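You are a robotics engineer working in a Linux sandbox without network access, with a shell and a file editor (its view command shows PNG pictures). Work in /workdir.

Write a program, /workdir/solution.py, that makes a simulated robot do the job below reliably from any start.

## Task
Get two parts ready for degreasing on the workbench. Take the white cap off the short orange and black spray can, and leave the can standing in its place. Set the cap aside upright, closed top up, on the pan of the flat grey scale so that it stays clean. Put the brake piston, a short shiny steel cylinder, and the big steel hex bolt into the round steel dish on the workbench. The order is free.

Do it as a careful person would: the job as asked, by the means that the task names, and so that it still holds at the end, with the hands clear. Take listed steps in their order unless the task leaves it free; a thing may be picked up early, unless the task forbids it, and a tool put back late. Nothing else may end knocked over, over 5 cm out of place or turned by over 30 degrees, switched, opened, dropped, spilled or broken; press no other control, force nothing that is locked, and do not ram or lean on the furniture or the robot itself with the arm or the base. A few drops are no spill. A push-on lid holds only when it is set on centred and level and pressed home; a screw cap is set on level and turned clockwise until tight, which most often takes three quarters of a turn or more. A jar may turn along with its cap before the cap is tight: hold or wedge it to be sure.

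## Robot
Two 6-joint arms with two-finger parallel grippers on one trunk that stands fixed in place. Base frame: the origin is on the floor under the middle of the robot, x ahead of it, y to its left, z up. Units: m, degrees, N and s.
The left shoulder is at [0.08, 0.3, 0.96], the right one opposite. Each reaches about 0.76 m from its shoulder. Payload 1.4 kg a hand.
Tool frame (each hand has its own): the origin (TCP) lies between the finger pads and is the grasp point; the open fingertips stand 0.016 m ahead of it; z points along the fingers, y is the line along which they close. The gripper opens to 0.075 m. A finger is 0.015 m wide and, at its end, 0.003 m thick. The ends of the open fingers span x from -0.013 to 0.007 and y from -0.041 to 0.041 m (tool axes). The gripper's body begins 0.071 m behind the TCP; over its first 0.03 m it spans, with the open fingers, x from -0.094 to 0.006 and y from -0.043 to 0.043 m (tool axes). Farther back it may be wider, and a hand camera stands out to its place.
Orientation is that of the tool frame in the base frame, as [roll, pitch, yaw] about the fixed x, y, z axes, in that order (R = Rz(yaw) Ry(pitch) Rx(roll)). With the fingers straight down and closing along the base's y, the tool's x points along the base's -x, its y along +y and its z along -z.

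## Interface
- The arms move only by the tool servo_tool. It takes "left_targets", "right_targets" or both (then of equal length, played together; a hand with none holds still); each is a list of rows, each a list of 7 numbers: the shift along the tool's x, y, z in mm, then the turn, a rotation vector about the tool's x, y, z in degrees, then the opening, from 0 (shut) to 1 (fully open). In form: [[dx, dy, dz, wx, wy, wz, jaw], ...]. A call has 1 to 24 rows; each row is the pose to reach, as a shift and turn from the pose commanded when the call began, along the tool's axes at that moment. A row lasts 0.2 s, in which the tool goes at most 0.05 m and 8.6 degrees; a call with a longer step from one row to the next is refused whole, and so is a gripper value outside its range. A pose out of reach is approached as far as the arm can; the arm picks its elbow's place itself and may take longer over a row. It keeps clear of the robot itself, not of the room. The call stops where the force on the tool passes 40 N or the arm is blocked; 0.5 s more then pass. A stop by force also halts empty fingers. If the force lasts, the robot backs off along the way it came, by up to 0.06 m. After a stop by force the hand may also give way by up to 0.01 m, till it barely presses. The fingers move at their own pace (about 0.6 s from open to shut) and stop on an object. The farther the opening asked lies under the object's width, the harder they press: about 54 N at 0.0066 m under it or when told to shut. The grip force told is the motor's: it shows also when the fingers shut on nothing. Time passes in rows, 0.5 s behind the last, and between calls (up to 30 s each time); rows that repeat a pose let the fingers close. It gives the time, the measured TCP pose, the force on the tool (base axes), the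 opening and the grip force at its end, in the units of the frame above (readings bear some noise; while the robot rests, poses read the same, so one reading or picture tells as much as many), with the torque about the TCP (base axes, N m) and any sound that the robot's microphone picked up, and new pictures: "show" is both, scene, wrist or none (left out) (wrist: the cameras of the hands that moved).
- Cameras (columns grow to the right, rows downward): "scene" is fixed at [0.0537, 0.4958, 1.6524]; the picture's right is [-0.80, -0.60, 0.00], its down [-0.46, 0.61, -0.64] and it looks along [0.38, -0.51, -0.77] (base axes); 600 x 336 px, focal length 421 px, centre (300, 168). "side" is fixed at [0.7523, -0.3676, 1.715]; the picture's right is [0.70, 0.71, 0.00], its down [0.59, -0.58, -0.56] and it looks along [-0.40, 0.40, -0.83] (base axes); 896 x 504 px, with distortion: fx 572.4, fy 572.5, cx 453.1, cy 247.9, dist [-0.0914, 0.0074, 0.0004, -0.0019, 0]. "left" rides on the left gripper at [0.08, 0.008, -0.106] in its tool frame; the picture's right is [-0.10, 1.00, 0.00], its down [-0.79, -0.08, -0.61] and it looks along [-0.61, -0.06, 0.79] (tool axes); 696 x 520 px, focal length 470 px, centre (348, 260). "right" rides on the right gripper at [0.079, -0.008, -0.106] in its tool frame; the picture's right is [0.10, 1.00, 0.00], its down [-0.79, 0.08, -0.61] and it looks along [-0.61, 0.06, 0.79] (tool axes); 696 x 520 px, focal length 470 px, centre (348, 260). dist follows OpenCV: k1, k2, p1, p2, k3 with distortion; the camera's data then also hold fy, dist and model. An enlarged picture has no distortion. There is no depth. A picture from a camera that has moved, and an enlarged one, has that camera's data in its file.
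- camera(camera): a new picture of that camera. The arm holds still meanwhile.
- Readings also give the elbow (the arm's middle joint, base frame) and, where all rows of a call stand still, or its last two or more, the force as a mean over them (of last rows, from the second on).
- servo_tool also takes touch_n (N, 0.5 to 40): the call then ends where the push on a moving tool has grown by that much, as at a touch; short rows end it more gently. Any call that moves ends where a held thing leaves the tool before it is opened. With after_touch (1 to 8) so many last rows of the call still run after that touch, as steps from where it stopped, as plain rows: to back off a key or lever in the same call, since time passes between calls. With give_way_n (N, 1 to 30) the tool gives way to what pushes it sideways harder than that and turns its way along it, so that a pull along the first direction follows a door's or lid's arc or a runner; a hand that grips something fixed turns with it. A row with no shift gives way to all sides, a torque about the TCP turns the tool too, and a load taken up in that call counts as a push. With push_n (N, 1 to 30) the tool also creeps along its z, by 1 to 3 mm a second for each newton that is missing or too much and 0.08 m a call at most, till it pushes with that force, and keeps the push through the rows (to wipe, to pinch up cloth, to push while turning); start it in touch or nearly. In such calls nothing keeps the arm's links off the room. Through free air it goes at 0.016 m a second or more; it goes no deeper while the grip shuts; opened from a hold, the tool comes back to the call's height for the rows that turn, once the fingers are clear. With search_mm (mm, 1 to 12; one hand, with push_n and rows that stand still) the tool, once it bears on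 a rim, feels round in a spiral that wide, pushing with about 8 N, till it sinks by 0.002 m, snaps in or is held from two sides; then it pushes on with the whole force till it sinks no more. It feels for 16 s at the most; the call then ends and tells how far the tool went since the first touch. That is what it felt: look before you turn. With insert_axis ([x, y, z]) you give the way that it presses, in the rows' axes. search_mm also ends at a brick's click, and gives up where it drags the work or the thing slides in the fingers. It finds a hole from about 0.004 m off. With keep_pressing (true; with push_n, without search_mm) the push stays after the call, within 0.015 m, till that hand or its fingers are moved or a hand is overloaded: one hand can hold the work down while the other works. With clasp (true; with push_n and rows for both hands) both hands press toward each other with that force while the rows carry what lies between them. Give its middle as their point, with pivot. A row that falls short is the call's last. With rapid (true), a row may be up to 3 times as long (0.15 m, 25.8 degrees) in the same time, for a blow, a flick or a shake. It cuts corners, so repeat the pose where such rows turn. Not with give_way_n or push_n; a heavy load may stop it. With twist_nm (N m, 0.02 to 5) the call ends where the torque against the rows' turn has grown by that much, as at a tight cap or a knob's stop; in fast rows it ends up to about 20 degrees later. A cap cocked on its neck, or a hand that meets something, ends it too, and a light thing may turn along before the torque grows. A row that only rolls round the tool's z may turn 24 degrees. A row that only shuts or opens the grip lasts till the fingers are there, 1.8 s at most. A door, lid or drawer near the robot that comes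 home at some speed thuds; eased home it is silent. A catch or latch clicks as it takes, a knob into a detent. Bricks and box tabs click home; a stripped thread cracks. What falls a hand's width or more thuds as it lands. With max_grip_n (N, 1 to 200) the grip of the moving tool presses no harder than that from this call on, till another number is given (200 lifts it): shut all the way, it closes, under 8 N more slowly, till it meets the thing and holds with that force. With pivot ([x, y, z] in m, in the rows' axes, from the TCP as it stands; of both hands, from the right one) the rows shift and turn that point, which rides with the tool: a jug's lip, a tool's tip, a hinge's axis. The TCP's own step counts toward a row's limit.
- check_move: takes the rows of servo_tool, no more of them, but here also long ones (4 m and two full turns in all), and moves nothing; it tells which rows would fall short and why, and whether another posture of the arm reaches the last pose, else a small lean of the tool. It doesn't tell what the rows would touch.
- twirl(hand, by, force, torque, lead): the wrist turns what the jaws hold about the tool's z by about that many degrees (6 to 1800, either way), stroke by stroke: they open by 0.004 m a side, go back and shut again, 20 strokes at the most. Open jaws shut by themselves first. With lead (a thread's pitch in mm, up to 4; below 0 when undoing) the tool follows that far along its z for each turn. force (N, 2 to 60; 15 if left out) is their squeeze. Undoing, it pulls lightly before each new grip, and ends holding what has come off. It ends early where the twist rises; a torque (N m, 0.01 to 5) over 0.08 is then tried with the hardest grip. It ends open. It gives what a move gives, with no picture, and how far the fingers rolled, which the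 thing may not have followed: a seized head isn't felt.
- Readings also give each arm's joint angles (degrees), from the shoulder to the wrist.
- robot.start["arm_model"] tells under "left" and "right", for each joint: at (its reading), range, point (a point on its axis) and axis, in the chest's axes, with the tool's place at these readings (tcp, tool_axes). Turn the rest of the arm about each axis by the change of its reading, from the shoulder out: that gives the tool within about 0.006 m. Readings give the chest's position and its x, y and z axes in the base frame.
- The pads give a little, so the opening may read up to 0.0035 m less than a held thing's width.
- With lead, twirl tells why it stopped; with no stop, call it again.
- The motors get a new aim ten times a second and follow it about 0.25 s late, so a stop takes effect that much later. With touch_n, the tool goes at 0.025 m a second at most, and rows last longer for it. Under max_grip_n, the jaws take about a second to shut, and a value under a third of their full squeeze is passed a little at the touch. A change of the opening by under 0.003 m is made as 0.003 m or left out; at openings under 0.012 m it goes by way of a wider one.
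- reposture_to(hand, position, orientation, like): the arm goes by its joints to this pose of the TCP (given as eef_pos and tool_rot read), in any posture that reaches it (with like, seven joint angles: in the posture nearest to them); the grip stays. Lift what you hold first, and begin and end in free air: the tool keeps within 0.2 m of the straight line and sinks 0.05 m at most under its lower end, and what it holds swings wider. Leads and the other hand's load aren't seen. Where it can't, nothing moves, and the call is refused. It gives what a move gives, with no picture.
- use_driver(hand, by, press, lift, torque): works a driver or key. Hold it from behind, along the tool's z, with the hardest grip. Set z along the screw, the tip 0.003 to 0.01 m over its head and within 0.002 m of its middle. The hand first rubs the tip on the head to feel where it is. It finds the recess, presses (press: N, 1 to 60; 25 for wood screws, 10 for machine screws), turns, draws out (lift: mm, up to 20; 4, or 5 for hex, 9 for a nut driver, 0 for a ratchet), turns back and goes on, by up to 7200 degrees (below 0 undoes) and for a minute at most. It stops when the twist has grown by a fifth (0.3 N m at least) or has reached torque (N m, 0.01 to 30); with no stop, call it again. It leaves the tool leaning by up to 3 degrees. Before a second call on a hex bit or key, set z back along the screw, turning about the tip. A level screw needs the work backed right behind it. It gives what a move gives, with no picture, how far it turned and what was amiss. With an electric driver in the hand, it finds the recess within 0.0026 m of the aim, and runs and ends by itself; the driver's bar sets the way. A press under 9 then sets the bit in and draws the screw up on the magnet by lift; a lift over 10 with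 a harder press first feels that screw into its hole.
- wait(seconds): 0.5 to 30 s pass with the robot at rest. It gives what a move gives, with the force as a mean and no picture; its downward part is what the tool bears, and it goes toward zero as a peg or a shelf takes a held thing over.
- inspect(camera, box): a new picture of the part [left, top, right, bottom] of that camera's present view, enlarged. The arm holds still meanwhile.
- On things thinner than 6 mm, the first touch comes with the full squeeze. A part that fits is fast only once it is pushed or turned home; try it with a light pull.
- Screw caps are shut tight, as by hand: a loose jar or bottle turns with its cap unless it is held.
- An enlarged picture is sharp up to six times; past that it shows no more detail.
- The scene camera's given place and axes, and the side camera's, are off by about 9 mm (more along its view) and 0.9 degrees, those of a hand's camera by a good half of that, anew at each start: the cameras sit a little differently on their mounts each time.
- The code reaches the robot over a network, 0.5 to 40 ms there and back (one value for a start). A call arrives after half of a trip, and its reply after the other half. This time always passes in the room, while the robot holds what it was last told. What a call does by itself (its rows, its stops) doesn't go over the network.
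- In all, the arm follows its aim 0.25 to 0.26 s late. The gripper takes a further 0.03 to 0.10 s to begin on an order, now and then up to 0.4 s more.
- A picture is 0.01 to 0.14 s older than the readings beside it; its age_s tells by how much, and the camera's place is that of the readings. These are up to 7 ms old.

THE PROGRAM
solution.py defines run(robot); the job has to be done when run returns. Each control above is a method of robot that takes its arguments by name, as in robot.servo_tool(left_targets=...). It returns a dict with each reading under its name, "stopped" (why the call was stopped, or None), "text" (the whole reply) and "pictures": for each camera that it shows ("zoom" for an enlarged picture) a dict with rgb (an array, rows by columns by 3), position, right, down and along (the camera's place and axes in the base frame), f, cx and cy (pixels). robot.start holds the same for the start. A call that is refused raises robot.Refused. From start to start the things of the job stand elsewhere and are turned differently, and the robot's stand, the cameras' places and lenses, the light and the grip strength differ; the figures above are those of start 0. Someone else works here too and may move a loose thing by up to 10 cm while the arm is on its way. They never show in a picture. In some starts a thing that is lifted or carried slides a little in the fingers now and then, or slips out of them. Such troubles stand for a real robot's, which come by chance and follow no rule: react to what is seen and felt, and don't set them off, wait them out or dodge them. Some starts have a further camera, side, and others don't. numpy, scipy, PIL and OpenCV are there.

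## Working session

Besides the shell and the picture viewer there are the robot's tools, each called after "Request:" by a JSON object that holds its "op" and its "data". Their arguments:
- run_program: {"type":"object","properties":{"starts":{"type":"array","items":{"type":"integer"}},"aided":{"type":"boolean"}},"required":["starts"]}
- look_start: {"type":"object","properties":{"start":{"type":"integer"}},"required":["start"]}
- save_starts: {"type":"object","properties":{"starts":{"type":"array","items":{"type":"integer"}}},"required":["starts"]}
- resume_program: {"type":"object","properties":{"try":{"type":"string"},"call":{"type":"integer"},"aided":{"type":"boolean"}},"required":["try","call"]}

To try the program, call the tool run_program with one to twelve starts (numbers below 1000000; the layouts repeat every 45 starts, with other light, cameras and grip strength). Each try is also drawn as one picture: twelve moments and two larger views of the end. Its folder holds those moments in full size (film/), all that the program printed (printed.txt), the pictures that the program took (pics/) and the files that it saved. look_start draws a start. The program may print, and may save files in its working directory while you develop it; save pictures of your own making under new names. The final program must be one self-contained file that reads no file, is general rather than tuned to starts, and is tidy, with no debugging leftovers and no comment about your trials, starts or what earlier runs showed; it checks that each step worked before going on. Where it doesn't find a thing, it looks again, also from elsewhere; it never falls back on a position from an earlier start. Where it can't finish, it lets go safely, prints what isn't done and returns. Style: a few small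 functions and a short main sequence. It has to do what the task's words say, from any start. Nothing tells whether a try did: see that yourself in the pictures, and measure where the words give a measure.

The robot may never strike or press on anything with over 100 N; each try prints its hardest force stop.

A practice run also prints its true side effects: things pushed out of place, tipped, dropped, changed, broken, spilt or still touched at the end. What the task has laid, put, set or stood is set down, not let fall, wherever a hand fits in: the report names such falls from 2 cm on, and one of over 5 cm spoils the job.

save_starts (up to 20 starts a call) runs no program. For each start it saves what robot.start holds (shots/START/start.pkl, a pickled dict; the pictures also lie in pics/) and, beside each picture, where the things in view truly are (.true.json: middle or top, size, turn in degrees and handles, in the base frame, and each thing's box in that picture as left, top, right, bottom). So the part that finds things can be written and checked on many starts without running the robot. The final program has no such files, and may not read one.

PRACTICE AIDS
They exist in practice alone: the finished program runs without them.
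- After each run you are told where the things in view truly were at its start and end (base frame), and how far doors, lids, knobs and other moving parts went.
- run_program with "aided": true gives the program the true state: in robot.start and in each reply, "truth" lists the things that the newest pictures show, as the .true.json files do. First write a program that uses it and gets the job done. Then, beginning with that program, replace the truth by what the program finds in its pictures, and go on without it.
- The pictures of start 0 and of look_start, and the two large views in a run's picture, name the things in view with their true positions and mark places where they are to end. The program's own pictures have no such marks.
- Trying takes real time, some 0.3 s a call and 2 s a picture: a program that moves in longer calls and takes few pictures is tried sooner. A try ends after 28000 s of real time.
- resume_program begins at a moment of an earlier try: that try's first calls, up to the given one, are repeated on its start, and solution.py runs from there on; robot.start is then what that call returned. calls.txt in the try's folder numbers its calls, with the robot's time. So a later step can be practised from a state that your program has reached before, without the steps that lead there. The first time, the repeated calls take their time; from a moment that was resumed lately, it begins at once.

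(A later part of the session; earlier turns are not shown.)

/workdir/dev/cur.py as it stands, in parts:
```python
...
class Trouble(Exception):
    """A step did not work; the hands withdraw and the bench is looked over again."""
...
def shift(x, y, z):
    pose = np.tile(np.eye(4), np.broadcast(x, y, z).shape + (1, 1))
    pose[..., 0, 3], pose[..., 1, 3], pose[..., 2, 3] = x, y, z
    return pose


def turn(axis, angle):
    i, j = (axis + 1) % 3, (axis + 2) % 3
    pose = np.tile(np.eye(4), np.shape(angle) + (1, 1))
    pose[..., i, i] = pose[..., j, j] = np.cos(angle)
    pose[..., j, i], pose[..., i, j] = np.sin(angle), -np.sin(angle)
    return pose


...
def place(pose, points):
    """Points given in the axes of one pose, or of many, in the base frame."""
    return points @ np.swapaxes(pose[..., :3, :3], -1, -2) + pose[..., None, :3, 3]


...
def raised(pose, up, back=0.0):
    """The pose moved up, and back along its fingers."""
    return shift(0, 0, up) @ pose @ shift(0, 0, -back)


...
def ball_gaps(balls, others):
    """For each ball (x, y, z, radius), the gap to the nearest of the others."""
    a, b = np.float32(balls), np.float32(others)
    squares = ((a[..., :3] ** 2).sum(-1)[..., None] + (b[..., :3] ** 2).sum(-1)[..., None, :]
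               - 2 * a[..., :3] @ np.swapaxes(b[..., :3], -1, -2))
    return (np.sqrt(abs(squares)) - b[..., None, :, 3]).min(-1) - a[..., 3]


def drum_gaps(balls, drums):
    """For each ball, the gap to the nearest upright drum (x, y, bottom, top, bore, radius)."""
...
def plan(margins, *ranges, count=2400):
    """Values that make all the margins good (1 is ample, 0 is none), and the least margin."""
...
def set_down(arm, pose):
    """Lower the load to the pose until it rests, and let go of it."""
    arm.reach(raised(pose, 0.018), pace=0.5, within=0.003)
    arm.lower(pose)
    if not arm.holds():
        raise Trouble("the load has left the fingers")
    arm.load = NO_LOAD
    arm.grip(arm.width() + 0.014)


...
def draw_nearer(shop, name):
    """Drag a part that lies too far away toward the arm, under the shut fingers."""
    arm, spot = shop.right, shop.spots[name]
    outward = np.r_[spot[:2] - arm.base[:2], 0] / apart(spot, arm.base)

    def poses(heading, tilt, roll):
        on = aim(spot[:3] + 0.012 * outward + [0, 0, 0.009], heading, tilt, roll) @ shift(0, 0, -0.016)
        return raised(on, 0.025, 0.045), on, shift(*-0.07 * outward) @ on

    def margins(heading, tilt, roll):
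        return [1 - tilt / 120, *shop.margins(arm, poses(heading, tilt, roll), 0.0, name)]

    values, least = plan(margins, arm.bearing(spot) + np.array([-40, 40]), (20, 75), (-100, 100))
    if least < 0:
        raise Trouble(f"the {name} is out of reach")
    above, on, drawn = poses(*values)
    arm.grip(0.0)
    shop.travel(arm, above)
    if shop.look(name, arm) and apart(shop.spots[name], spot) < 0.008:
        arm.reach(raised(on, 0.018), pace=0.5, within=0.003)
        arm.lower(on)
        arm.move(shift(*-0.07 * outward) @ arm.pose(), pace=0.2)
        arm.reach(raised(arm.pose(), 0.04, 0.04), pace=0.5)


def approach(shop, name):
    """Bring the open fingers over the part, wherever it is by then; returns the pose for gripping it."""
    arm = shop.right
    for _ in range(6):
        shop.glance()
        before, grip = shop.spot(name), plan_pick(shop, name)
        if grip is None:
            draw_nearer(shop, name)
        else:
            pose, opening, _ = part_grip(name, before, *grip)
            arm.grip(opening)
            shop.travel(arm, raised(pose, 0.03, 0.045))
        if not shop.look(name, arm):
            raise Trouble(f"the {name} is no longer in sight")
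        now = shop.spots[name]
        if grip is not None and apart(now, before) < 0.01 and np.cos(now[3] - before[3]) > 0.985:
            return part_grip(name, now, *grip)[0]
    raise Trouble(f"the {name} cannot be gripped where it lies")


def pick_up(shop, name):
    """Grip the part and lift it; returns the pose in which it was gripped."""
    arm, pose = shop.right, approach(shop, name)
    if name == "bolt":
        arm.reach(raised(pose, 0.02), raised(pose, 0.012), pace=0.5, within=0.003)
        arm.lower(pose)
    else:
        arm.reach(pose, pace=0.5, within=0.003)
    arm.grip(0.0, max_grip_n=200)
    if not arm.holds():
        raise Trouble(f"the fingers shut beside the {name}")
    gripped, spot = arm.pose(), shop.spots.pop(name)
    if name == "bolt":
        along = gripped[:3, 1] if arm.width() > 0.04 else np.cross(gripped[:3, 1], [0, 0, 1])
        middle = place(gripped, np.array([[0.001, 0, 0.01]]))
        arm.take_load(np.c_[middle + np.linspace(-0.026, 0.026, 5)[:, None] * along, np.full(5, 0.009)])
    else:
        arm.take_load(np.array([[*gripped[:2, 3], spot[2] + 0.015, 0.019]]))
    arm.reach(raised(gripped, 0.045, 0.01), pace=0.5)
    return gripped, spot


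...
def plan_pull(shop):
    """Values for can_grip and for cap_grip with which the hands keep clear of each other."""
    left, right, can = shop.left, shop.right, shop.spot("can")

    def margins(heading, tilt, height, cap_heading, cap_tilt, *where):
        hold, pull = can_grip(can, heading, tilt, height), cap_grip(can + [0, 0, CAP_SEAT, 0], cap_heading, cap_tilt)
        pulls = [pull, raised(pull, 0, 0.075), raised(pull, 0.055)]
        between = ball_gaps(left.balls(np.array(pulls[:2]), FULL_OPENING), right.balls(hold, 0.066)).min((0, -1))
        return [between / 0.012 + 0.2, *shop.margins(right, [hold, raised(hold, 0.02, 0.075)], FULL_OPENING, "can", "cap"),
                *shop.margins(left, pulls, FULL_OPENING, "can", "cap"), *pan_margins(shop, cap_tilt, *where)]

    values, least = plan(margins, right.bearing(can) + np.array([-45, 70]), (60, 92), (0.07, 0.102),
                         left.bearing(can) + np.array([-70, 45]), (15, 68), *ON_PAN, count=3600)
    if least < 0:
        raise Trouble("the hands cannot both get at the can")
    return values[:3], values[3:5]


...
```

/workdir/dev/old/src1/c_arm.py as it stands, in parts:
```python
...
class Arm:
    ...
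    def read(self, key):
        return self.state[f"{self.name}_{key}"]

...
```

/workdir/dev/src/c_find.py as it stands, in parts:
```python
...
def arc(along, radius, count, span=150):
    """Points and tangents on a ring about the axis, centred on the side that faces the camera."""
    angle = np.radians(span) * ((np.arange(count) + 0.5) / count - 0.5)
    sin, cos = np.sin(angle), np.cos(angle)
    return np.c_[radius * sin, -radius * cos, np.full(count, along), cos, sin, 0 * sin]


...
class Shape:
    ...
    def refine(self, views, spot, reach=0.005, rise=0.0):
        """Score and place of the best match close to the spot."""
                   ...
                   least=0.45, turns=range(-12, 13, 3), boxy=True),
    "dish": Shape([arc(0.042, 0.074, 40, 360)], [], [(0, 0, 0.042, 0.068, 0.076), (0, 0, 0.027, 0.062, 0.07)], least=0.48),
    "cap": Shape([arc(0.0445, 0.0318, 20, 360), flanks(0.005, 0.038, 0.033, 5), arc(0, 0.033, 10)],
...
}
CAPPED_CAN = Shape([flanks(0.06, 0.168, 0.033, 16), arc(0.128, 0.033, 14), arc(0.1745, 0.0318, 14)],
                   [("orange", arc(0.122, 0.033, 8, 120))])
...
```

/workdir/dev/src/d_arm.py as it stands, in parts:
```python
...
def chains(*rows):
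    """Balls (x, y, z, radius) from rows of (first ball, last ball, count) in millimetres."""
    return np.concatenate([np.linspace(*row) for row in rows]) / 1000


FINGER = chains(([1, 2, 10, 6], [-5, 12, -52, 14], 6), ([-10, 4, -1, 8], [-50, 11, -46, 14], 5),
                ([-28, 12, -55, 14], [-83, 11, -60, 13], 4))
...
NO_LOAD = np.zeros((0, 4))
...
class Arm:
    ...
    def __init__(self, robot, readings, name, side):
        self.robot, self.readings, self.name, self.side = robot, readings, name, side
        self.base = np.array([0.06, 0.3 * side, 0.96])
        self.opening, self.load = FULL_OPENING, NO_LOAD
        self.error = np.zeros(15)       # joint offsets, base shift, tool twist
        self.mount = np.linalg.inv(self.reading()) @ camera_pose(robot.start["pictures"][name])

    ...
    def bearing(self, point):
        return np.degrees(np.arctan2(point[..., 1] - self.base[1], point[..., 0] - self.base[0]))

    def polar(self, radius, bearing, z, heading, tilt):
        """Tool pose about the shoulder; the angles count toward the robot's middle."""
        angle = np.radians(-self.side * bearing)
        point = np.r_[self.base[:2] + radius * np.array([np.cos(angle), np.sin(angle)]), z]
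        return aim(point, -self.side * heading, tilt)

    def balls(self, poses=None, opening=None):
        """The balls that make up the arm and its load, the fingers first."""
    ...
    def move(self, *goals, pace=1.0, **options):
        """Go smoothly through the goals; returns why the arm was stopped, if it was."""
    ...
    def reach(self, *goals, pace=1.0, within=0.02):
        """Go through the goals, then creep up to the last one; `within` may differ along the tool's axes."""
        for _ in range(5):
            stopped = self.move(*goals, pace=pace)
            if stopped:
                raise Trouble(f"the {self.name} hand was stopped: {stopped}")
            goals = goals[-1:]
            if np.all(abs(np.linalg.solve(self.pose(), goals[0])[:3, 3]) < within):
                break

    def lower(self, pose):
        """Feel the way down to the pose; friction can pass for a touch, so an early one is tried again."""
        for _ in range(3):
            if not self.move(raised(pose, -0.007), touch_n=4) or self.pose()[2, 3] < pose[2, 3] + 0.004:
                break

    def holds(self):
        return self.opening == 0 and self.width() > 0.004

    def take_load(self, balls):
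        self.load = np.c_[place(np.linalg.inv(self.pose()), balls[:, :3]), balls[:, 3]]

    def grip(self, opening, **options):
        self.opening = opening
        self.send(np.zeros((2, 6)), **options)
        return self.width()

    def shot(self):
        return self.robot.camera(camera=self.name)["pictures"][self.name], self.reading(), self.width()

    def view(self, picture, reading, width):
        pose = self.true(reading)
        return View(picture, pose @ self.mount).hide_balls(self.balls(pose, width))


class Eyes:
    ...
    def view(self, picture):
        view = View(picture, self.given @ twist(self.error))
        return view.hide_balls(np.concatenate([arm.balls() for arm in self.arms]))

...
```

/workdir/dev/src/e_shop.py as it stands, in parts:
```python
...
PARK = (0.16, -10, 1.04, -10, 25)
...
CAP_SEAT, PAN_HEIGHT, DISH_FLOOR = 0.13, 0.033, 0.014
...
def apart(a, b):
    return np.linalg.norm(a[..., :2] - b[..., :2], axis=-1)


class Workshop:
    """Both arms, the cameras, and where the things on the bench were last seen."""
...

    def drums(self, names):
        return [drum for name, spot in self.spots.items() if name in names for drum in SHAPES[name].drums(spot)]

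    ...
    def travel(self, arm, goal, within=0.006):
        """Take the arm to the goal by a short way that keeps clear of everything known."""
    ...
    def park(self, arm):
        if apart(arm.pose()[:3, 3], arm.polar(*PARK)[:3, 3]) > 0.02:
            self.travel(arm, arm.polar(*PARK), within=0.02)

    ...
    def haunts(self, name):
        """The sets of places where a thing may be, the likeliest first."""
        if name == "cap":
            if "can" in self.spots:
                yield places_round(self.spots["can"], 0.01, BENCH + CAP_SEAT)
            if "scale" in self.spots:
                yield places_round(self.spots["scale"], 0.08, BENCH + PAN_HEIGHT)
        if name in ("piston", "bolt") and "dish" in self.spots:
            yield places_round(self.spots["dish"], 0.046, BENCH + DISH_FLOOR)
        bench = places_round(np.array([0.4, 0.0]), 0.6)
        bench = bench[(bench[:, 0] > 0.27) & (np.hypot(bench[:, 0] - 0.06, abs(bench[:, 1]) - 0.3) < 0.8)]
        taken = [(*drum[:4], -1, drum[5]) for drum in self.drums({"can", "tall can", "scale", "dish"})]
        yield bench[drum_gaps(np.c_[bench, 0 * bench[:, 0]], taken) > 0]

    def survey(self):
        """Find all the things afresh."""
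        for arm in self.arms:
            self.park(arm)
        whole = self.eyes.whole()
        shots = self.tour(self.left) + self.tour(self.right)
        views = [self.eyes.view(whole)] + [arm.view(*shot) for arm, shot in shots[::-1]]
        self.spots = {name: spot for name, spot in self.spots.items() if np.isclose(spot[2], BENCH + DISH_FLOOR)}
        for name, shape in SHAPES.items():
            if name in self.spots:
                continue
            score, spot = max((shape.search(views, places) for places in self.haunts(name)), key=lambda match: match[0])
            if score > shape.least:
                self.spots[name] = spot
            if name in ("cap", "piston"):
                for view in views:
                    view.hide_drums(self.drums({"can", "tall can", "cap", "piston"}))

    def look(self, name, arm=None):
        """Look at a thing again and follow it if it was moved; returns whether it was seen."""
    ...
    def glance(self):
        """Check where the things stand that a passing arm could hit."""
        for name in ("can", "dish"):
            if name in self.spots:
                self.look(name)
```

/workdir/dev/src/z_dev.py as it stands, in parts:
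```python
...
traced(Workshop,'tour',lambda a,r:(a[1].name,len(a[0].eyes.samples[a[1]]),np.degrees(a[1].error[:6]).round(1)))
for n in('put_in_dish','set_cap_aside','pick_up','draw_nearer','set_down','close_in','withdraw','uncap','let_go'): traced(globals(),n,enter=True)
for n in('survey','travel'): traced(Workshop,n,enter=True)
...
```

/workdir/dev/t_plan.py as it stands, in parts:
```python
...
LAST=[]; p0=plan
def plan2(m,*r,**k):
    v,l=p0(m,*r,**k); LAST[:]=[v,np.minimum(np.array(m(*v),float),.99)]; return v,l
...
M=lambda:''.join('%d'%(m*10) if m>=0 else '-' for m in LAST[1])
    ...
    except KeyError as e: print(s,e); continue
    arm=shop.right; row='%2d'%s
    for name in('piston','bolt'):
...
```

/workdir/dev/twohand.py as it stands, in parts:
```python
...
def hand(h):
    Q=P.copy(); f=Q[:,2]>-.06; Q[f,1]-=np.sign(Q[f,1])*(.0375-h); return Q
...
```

View /workdir/dev/a.png

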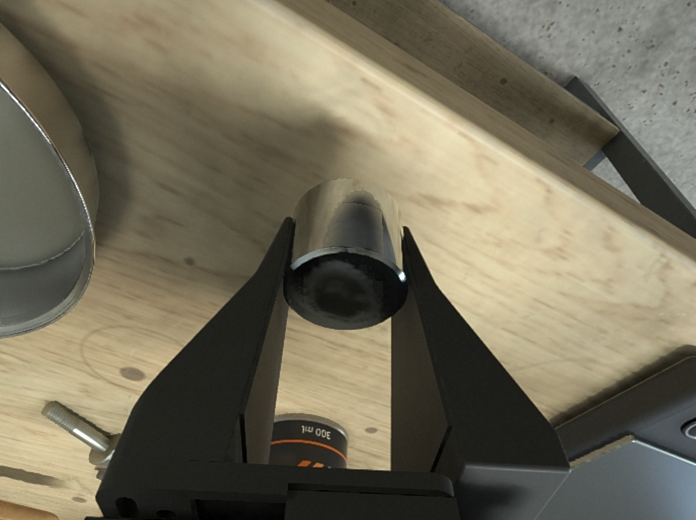

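```bash
cd /workdir/dev; mkdir -p old/src2; cp src/* old/src2/; cat > src/f_job.py <<'EOF'


# ---------------------------------------------------------------- picking up and setting down

HOLDERS = {"piston": "dish", "bolt": "dish", "cap": "scale"}
FLOORS = {"dish": DISH_FLOOR, "scale": PAN_HEIGHT}
LOADS = {"piston": chains(([0, 0, 15, 19], [0, 0, 15, 19], 1)), "bolt": chains(([-26, 0, 8, 9], [26, 0, 8, 9], 5)),
         "cap": np.c_[arc(0.024, 0.02, 8, 360)[:, :3], np.full(8, 0.014)]}
RESTING = (-80, 80), (-0.04, 0.04), (-0.04, 0.04)


def grip_for(name, spot, heading, tilt):
    """Pose for gripping the thing, its width in that grip, and the margin by which the grip suits it."""
    if name != "bolt":
        height, width = (0.021, 0.034) if name == "piston" else (0.031, 0.066)
        return aim(spot[:3] + [0, 0, height], heading, tilt), width + 0 * tilt, 1 + 0 * tilt
    skew = abs((heading - np.degrees(spot[3]) + 90) % 180 - 90)
    by_ends = skew > 60
    along = np.multiply.outer(np.where(by_ends, 0, 0.004), [np.cos(spot[3]), np.sin(spot[3]), 0])
    pose = aim(spot[:3] + along + [0, 0, 0.008], heading, tilt) @ shift(0, 0, -0.01)
    return pose, np.where(by_ends, 0.06, 0.01), np.where(by_ends, 0.4 - (90 - skew) / 20, 1.1 - skew / 38)


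def opening_for(width, spare=0.03):
    return np.minimum(width + spare, FULL_OPENING)


def rest_pose(arm, floor, height, tilt, swing, x, y):
    """Pose that rests a load, held at that height above its foot, x and y from a point on a floor."""
    return aim(floor + np.stack(np.broadcast_arrays(x, y, height), -1), arm.bearing(floor) + swing, tilt)


def floor_for(shop, name):
    return shop.spot(HOLDERS[name])[:3] + [0, 0, FLOORS[HOLDERS[name]]]


def rest_margins(shop, name, width, *values):
    """The cap goes to the middle of the pan; the piston leaves the middle of the dish to the bolt."""
    arm, floor, opening = shop.arm_for(name), floor_for(shop, name), opening_for(width, 0.014)
    pose = rest_pose(arm, floor, *values)
    poses, off = np.array([pose, raised(pose, 0.02), raised(pose, 0.045)]), apart(pose[..., :3, 3], floor)
    room, slack = shop.margins(arm, poses, opening, name, *["dish"] * (name != "cap"))
    if name == "cap":
        return [2 * room, slack, 1 - off / 0.08]
    wall = drum_gaps(arm.balls(poses, opening), DISH_WALL + np.r_[floor[:2], BENCH, BENCH, 0, 0]).min((0, -1))
    return [1.5 * room + 0.3, wall / 0.013 + 0.3, slack,
            np.minimum(off / 0.03, (0.044 - off) / 0.01) if name == "piston" else (0.04 - off) / 0.02]


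def plan_pick(shop, name):
    """Heading and tilt of a grip from which the thing can be set where it belongs, or None."""
    arm, spot = shop.arm_for(name), shop.spot(name)

    def margins(heading, tilt, *where):
        pose, width, suits = grip_for(name, spot, heading, tilt)
        way_in = [raised(pose, 0.03 * part, 0.045 * part) for part in (0, 0.5, 1)]
        return [suits, 1 - tilt / 200, *shop.margins(arm, way_in, opening_for(width), name),
                *rest_margins(shop, name, width, pose[..., 2, 3] - spot[2], tilt, *where)]

    values, least = plan(margins, arm.bearing(spot) + np.array([-100, 100]), (0, 56), *RESTING, count=4000)
    return values[:2] if least > 0.12 else None


def draw_nearer(shop, name):
    """Drag a thing that lies too far away toward the arm, behind the shut fingers."""
    arm, spot = shop.arm_for(name), shop.spots[name]
    outward = np.r_[spot[:2] - arm.base[:2], 0] / apart(spot, arm.base)

    def poses(heading, tilt, roll):
        on = aim(spot[:3] + 0.012 * outward + [0, 0, 0.009], heading, tilt, roll) @ shift(0, 0, -0.016)
        return raised(on, 0.025, 0.045), on, shift(*-0.07 * outward) @ on

    def margins(heading, tilt, roll):
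        return [1 - tilt / 120, *shop.margins(arm, poses(heading, tilt, roll), 0.0, name)]

    values, least = plan(margins, arm.bearing(spot) + np.array([-40, 40]), (20, 75), (-100, 100))
    if least < 0:
        raise Trouble(f"the {name} is out of reach")
    above, on, _ = poses(*values)
    arm.grip(0.0)
    shop.travel(arm, above)
    if shop.look(name, arm) and apart(shop.spots[name], spot) < 0.008:
        arm.reach(raised(on, 0.018), pace=0.5, within=0.004)
        arm.lower(on)
        arm.move(shift(*-0.07 * outward) @ arm.pose(), pace=0.2)
        arm.reach(raised(arm.pose(), 0.04, 0.04), pace=0.5)


def approach(shop, name):
    """Bring the open fingers over the thing, wherever it is by then; returns the pose for gripping it."""
    arm = shop.arm_for(name)
    for _ in range(6):
        shop.glance()
        before, grip = shop.spot(name), plan_pick(shop, name)
        if grip is None:
            draw_nearer(shop, name)
        else:
            pose, width, _ = grip_for(name, before, *grip)
            arm.grip(opening_for(width))
            shop.travel(arm, raised(pose, 0.03, 0.045))
        if not shop.look(name, arm):
            raise Trouble(f"the {name} is no longer in sight")
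        now = shop.spots[name]
        if grip is not None and apart(now, before) < 0.01 and np.cos(now[3] - before[3]) > 0.97:
            return grip_for(name, now, *grip)[0]
    raise Trouble(f"the {name} cannot be gripped where it lies")


def take(shop, name, pose):
    """Note that the thing now rides in the hand, which gripped it in this pose."""
    arm, floor = shop.arm_for(name), shop.spots.pop(name)[2]
    heading = np.arctan2(pose[1, 1], pose[0, 1]) + np.pi / 2 * (arm.width() < 0.04)
    foot = shift(*place(pose, np.array([[0, 0, 0.01 * (name == "bolt")]]))[0, :2], floor) @ turn(2, heading)
    arm.load = np.c_[place(np.linalg.solve(pose, foot), LOADS[name][:, :3]), LOADS[name][:, 3]]
    arm.grasp = pose[2, 3] - floor, np.degrees(np.arccos(-pose[2, 2]))


def pick_up(shop, name):
    arm, pose = shop.arm_for(name), approach(shop, name)
    arm.reach(raised(pose, 0.012, 0.008), pace=0.5, within=(0.005, 0.002, 0.005))
    arm.lower(raised(pose, -0.003) if name == "bolt" else raised(pose, 0.002))
    arm.grip(0.0, max_grip_n=45 if name == "cap" else 200)
    if not arm.holds():
        raise Trouble(f"the fingers shut beside the {name}")
    take(shop, name, arm.pose())
    arm.reach(raised(arm.pose(), 0.045, 0.01), pace=0.5, within=0.012)


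def set_down(arm, pose):
    """Lower the load to the pose, let go of it and lift the hand clear."""
    arm.lower(pose)
    if not arm.holds():
        raise Trouble("the load has left the fingers")
    arm.load = NO_LOAD
    arm.grip(opening_for(arm.width(), 0.014))
    arm.reach(raised(arm.pose(), 0.06), pace=0.3, within=0.012)


def deliver(shop, name):
    """Carry the load to its holder, wherever that is by then, and set it down there."""
    arm = shop.arm_for(name)
    shop.glance()
    for _ in range(4):
        floor = floor_for(shop, name)
        where, least = plan(lambda *where: rest_margins(shop, name, arm.width(), *arm.grasp, *where), *RESTING)
        if least < -0.3:
            break
        shop.travel(arm, raised(rest_pose(arm, floor, *arm.grasp, *where), 0.045))
        if not shop.look(HOLDERS[name], arm):
            break
        if apart(floor_for(shop, name), floor) < 0.01:
            pose = rest_pose(arm, floor_for(shop, name), *arm.grasp, *where)
            arm.reach(raised(pose, 0.015), pace=0.5, within=0.004)
            set_down(arm, pose)
            shop.spots[name] = np.r_[pose[:2, 3], floor[2], np.arctan2(pose[1, 1], pose[0, 1]) - np.pi / 2]
            return
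    raise Trouble(f"the {HOLDERS[name]} is out of sight or reach")


def put_away(shop, arm):
    """Set the load down on a free patch of the bench."""
    floor = np.array([0.42, 0.1 * arm.side, BENCH])

    def margins(*where):
        pose = rest_pose(arm, floor, *arm.grasp, *where)
        return shop.margins(arm, [pose, raised(pose, 0.045)], opening_for(arm.width(), 0.014), "bench")

    pose = rest_pose(arm, floor, *arm.grasp, *plan(margins, (-60, 60), (-0.07, 0.15), (-0.15, 0.15))[0])
    shop.travel(arm, raised(pose, 0.045))
    set_down(arm, pose)


# ---------------------------------------------------------------- the cap

def round_can(can, heading, tilt, height=CAP_SEAT + 0.032):
    """Pose for gripping the can, or the cap on it, from the side."""
    return aim(can[:3] + np.multiply.outer(height, [0, 0, 1]), heading, tilt) @ shift(0, 0, -0.005)


def backed(pose, part, rise=0.0):
    """A pose on the way out from a grip round the can: back, up, and with the fingers dipping."""
    return raised(pose, rise * part, 0.07 * part) @ turn(1, 5 * rise * part)


def spun(pose, angle):
    """The pose turned about the vertical through it."""
    centre = shift(*np.moveaxis(pose[..., :3, 3], -1, 0))
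    return centre @ turn(2, np.radians(angle)) @ np.linalg.inv(centre) @ pose


def plan_pull(shop):
    """Grips on the can and the cap that keep clear of each other, and the rise of the way to the first."""
    left, right, can = shop.left, shop.right, shop.spot("can")
    column = [(*can[:2], BENCH, BENCH + 0.24, -1, 0.033)]

    def margins(heading, tilt, height, cap_heading, cap_tilt, rise):
        hold, pull = round_can(can, heading, tilt, height), round_can(can, cap_heading, cap_tilt)
        holds = [backed(hold, part, rise) for part in (0, 0.15, 0.3, 0.5, 0.75, 1)]
        pulls = [pull, spun(pull, 6), backed(pull, 1), raised(pull, 0.06)]
        holding = right.balls(hold, 0.066)
        between = ball_gaps(left.balls(np.array(pulls[:2]), FULL_OPENING), holding).min((0, -1))
        palm = drum_gaps(holding[..., 2 * len(FINGER):, :], column).min(-1)
        return [between / 0.012 + 0.2, palm / 0.01 + 0.2, *shop.margins(right, holds, FULL_OPENING, "can", "cap"),
                *shop.margins(left, pulls, FULL_OPENING, "can", "cap")]

    values, least = plan(margins, right.bearing(can) + np.array([-45, 70]), (60, 92), (0.065, 0.102),
                         left.bearing(can) + np.array([-70, 45]), (35, 66), (0.01, 0.07), count=4000)
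    if least < 0:
        raise Trouble("the hands cannot both get at the can")
    return values[:3], values[3:5], values[5]


def close_in(shop, arm, grip, rise=0.0):
    """Bring the open fingers round the can in steps, each after a look with that hand."""
    can = shop.spots["can"]
    shop.travel(arm, backed(round_can(can, *grip), 1, rise))
    for part in (0.65, 0.3, 0.0, 0.0):
        score, can = CAPPED_CAN.refine([arm.view(*arm.shot())], can, reach=0.012, rise=0.008)
        if score < 0.3:
            raise Trouble("the can has been moved")
        arm.reach(backed(round_can(can, *grip), part, rise), pace=0.3, within=(0.003, 0.001, 0.003))


def back_out(arm, rise=0.0):
    arm.grip(FULL_OPENING)
    arm.move(backed(arm.pose(), 1, rise), pace=0.25)


def work_off(shop):
    """Draw the gripped cap up while turning it to and fro, until it comes away from the can."""
    left, right = shop.arms
    gripped, gap = left.pose(), left.pose()[2, 3] - right.pose()[2, 3]
    for angle in (12, -12) * 4:
        left.move(spun(raised(left.pose(), 0.025), angle), pace=0.25)
        if not left.holds():
            break
        if left.pose()[2, 3] - right.pose()[2, 3] > gap + 0.02:
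            take(shop, "cap", gripped)
            return left.reach(raised(gripped, 0.06), pace=0.3, within=0.012)
    raise Trouble("the cap does not come off")


def uncap(shop):
    """Hold the can on the bench with the right hand and take its cap off with the left."""
    left, right = shop.arms
    shop.glance()
    hold, pull, rise = plan_pull(shop)
    right.grip(FULL_OPENING)
    held = None
    try:
        close_in(shop, right, hold, rise)
        if right.grip(0.0, max_grip_n=200) < 0.06:
            raise Trouble("the fingers shut beside the can")
        held = right.pose()
        close_in(shop, left, pull)
        left.grip(0.0, max_grip_n=45)
        work_off(shop)
    finally:
        if not len(left.load) and apart(left.pose()[:3, 3], shop.spots["can"]) < 0.05:
            back_out(left)
        if held is not None:
            right.lower(raised(held, 0.001))
        back_out(right, rise)


# ---------------------------------------------------------------- the job

def undone(shop):
    return [name for name, holder in HOLDERS.items() if not shop.stands_at(name, FLOORS[holder])]


def fetch(shop, name):
    for arm in shop.arms:
        if arm is not shop.arm_for(name) or name == "cap":
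            shop.park(arm)
    if shop.stands_at(name, CAP_SEAT):
        uncap(shop)
    else:
        pick_up(shop, name)


def withdraw(shop):
    """After a trouble: set down whatever is still held, and open the hands clear of the things."""
    for arm in shop.arms:
        if len(arm.load) and arm.holds():
            put_away(shop, arm)
        arm.load = NO_LOAD
        if arm.pose()[2, 3] < BENCH + 0.08:
            arm.move(raised(arm.pose(), 0.05), pace=0.5)
        arm.grip(FULL_OPENING)


def run(robot):
    shop, tries = Workshop(robot), dict.fromkeys(HOLDERS, 0)
    for arm in shop.arms:
        arm.move(raised(arm.pose(), 0.05))
        arm.move(aim(arm.pose()[:3, 3] + [0, 0, 0.04], 0, 15), arm.polar(*PARK))
    for _ in range(6):
        try:
            withdraw(shop)
            shop.survey()
            for name in sorted(undone(shop), key=lambda name: tries[name] // 2):
                tries[name] += 1
                fetch(shop, name)
                deliver(shop, name)
            break
        except (Trouble, robot.Refused) as trouble:
            print(str(trouble)[-50:])
    shop.survey()
EOF
python - <<'EOF'
p='src/d_arm.py'; s=open(p).read()
a=s.index('    def lower(self'); b=s.index('    def holds(')
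s=s[:a]+'''    def lower(self, pose):
        """Sink to the pose, or until something bears the hand; the soft joints keep that push light."""
        for _ in range(3):
            if self.pose()[2, 3] > pose[2, 3] + 0.001:
                self.move(raised(pose, -0.002), pace=0.25)

'''+s[b:]
a=s.index('    def take_load('); b=s.index('    def grip(')
s=s[:a]+s[b:]
s=s.replace("self.opening, self.load = FULL_OPENING, NO_LOAD\n","self.opening, self.load = FULL_OPENING, NO_LOAD\n        self.grasp = None               # the hand's height above the load's foot, and its tilt\n")
s=s.replace("        for _ in range(5):\n            stopped","        for _ in range(7):\n            stopped")
open(p,'w').write(s)
p='src/c_find.py'; s=open(p).read()
s=s.replace('[(0, 0, 0.042, 0.068, 0.076), (0, 0, 0.027, 0.062, 0.07)]','[(0, 0, 0.044, -1, 0.076)]')
s=s.replace('CAPPED_CAN = ','DISH_WALL = np.array([(0, 0, 0, 0.042, 0.068, 0.076), (0, 0, 0, 0.027, 0.062, 0.07)])\nCAPPED_CAN = ')
open(p,'w').write(s)
p='src/e_shop.py'; s=open(p).read()
s=s.replace('''    def drums(self, names):''','''    def stands_at(self, name, height):
        return name in self.spots and np.isclose(self.spots[name][2], BENCH + height)

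    def arm_for(self, name):
        return self.left if name == "cap" else self.right

    def drums(self, names):''')
s=s.replace('''        taken = [(*drum[:4], -1, drum[5]) for drum in self.drums({"can", "tall can", "scale", "dish"})]
        yield bench[drum_gaps(np.c_[bench, 0 * bench[:, 0]], taken) > 0]''','''        yield bench[drum_gaps(np.c_[bench, 0 * bench[:, 0]], self.drums({"can", "tall can", "scale", "dish"})) > 0]''')
s=s.replace("if np.isclose(spot[2], BENCH + DISH_FLOOR)}","if self.stands_at(name, DISH_FLOOR)}")
open(p,'w').write(s)
p='src/z_dev.py'; s=open(p).read()
s=s.replace("('put_in_dish','set_cap_aside','pick_up','draw_nearer','set_down','close_in','withdraw','uncap','let_go')","('fetch','deliver','put_away','draw_nearer','set_down','close_in','work_off','back_out')")
open(p,'w').write(s)
p='t_plan.py'; s=open(p).read()
s=s[:s.index("    arm=shop.right; row")]+'''    arm=shop.right; row='%2d'%s; shop.spots['cap']=shop.spots['can']+[0,0,CAP_SEAT,0]
    def put(name,pose,w):
        arm=shop.arm_for(name); arm.readings[arm.name+'_grip_width']=w; take(shop,name,pose)
        wh,_=plan2(lambda *wh:rest_margins(shop,name,w,*arm.grasp,*wh),*RESTING); p=rest_pose(arm,floor_for(shop,name),*arm.grasp,*wh)
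        shop.spots[name]=np.r_[p[:2,3],floor_for(shop,name)[2],0]; arm.load=NO_LOAD; return f' put {wh[0]:.0f} {M()}'
    for name in('piston','bolt'):
        if len(sys.argv)>2: del shop.spots[name]; continue
        sp=shop.spots[name]; gr=plan_pick(shop,name); v=LAST[0]; row+=f' | {name[0]} {"DRAG " if gr is None else ""}h{v[0]-arm.bearing(sp):.0f} t{v[1]:.0f} {M()}'
        pose,w,_=grip_for(name,sp,*v[:2]); row+=(' ends' if w>.04 else '')+put(name,pose,w)
    try: plan_pull(shop)
    except Trouble: row+=' NOPULL'
    v=LAST[0]; c=shop.spots['can']; row+=f' | R {v[0]-arm.bearing(c):.0f} t{v[1]:.0f} z{v[2]*1000:.0f} r{v[5]*1000:.0f} L {v[3]-shop.left.bearing(c):.0f} t{v[4]:.0f} {M()}'
    row+=put('cap',round_can(c,*v[3:5]),.065)
    print(row,flush=True)
'''
open(p,'w').write(s)
EOF
(python t_plan.py 0 > o1.txt 2>&1 & python t_plan.py 1 > o2.txt 2>&1; wait); sort -n o1.txt o2.txt
```

```text
 0 | p h-3 t29 98999999 put -24 9999 | b h-19 t41 97999999 put -72 9999 | R 48 t83 z98 r10 L -43 t66 596999 put 60 999
 1 | p h-7 t11 99999999 put 28 9999 | b h33 t47 97778999 put -73 9999 | R 50 t82 z94 r43 L -20 t66 495999 put -56 999
 2 | p h24 t23 98999999 put -6 9999 | b h14 t49 77549999 put 69 9999 | R 34 t82 z97 r70 L -47 t65 496999 put -54 999
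 3 | p h2 t16 99999999 put 22 9999 | b h-3 t33 38459999 ends put 16 9999 | R 52 t84 z101 r51 L -21 t66 396897 put -54 999
 4 | p h13 t47 97999999 put -44 9999 | b h10 t37 58999999 put 43 9999 | R 54 t76 z89 r27 L -54 t61 999999 put -55 999
 5 | p h-2 t32 98999999 put 34 9999 | b h11 t13 99999999 put -80 9999 | R 51 t76 z91 r25 L -55 t61 999999 put -57 999
 6 | p h2 t8 99999999 put -2 9999 | b h6 t32 38559999 ends put 4 9999 | R 52 t76 z90 r35 L -54 t59 999999 put -53 999
 7 | p h-2 t34 98999999 put 22 9999 | b DRAG h-2 t52 371-9999 ends put 24 9999 | R 52 t76 z88 r22 L -56 t62 999999 put -45 999
 8 | p h5 t17 99999999 put 6 9999 | b h-1 t42 97999999 put 73 9999 | R 56 t77 z88 r29 L -48 t63 798899 put -50 999
 9 | p h10 t30 98999999 put -61 9999 | b h-9 t28 98999999 put 30 9999 | R 53 t75 z87 r44 L -52 t57 999999 put 17 999
10 | p h2 t46 97999999 put 38 9999 | b DRAG h-13 t56 17-18999 ends put 41 7299 | R 53 t76 z88 r26 L -56 t64 999999 put -64 999
11 | p h-17 t17 99799999 put 41 9999 | b DRAG h67 t35 18229997 put -59 9999 | R 36 t78 z92 r21 L -57 t64 898999 put -56 999
12 | p h0 t8 99999999 put 11 9999 | b h-15 t41 47789999 put 73 9999 | R 66 t76 z77 r10 L -33 t66 892297 put -55 999
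13 | p h12 t19 99999999 put -58 9999 | b h2 t37 98999999 put 44 9999 | R 56 t77 z88 r14 L -50 t66 698798 put -51 999
14 | p h-68 t49 97899999 put 27 9999 | b h-23 t35 88999999 put -61 9999 | R 35 t81 z95 r65 L -51 t65 697999 put -46 999
15 | p h-1 t14 99999999 put 23 9999 | b h12 t48 97698999 put -70 9999 | R 57 t77 z87 r12 L -48 t65 698798 put -62 999
16 | p h8 t24 98999999 put 37 9999 | b h3 t48 97699999 put -61 9999 | R 48 t84 z100 r47 L -33 t66 496999 put -58 999
17 | p h-1 t50 97879999 put 16 9999 | b DRAG h-19 t52 071-9999 put -71 9999 NOPULL | R -7 t79 z65 r48 L -3 t64 19-291 put -50 999
18 | p h27 t18 99999999 put 29 9999 | b h-32 t36 98999999 put -73 9999 | R 52 t76 z88 r33 L -54 t63 999999 put 61 999
19 | p h7 t19 99999999 put 38 9999 | b h-2 t31 38699999 ends put 24 9999 | R 53 t82 z96 r53 L -40 t66 596899 put -52 999
20 | p h54 t32 98999999 put 3 9999 | b DRAG h-18 t53 -7017996 put 2 5699 | R 34 t83 z97 r10 L -56 t66 595999 put -54 999
21 | p h16 t11 99999999 put 22 9999 | b h-31 t41 97999999 put -73 9999 | R 52 t78 z92 r42 L -57 t65 999999 put -57 999
22 | p h-13 t28 98999999 put -13 9999 | b h-8 t31 88669999 put 63 9999 | R 47 t83 z99 r19 L -35 t66 496999 put -52 999
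23 | p h-35 t49 97899898 put -2 9898 | b h-7 t52 17179579 ends put 0 9769 | R 51 t75 z81 r10 L -49 t65 697899 put -46 999
24 | p h1 t11 99999999 put -8 9999 | b h9 t40 98999999 put 78 9999 | R 49 t81 z92 r46 L -30 t66 595998 put -57 999
25 | p h-0 t15 99999999 put -47 9999 | b h32 t19 99999999 put -0 9999 | R 54 t79 z92 r27 L -46 t63 697899 put 68 999
26 | p h0 t38 98999999 put 23 9999 | b h-20 t47 67769999 put -34 9999 | R 50 t76 z90 r30 L -52 t57 999999 put -45 999
27 | p h21 t18 99999999 put 49 9999 | b h-2 t33 88999999 put -53 9999 | R 56 t76 z88 r35 L -50 t65 999799 put -39 999
28 | p h1 t18 99999999 put 28 9999 | b h47 t48 27728999 put -67 9999 | R 45 t84 z98 r26 L -18 t66 395993 put -58 999
29 | p h-0 t46 97999999 put 18 9999 | b h-9 t39 68899999 put -23 9999 | R 26 t83 z99 r15 L -57 t64 496999 put -64 999
```

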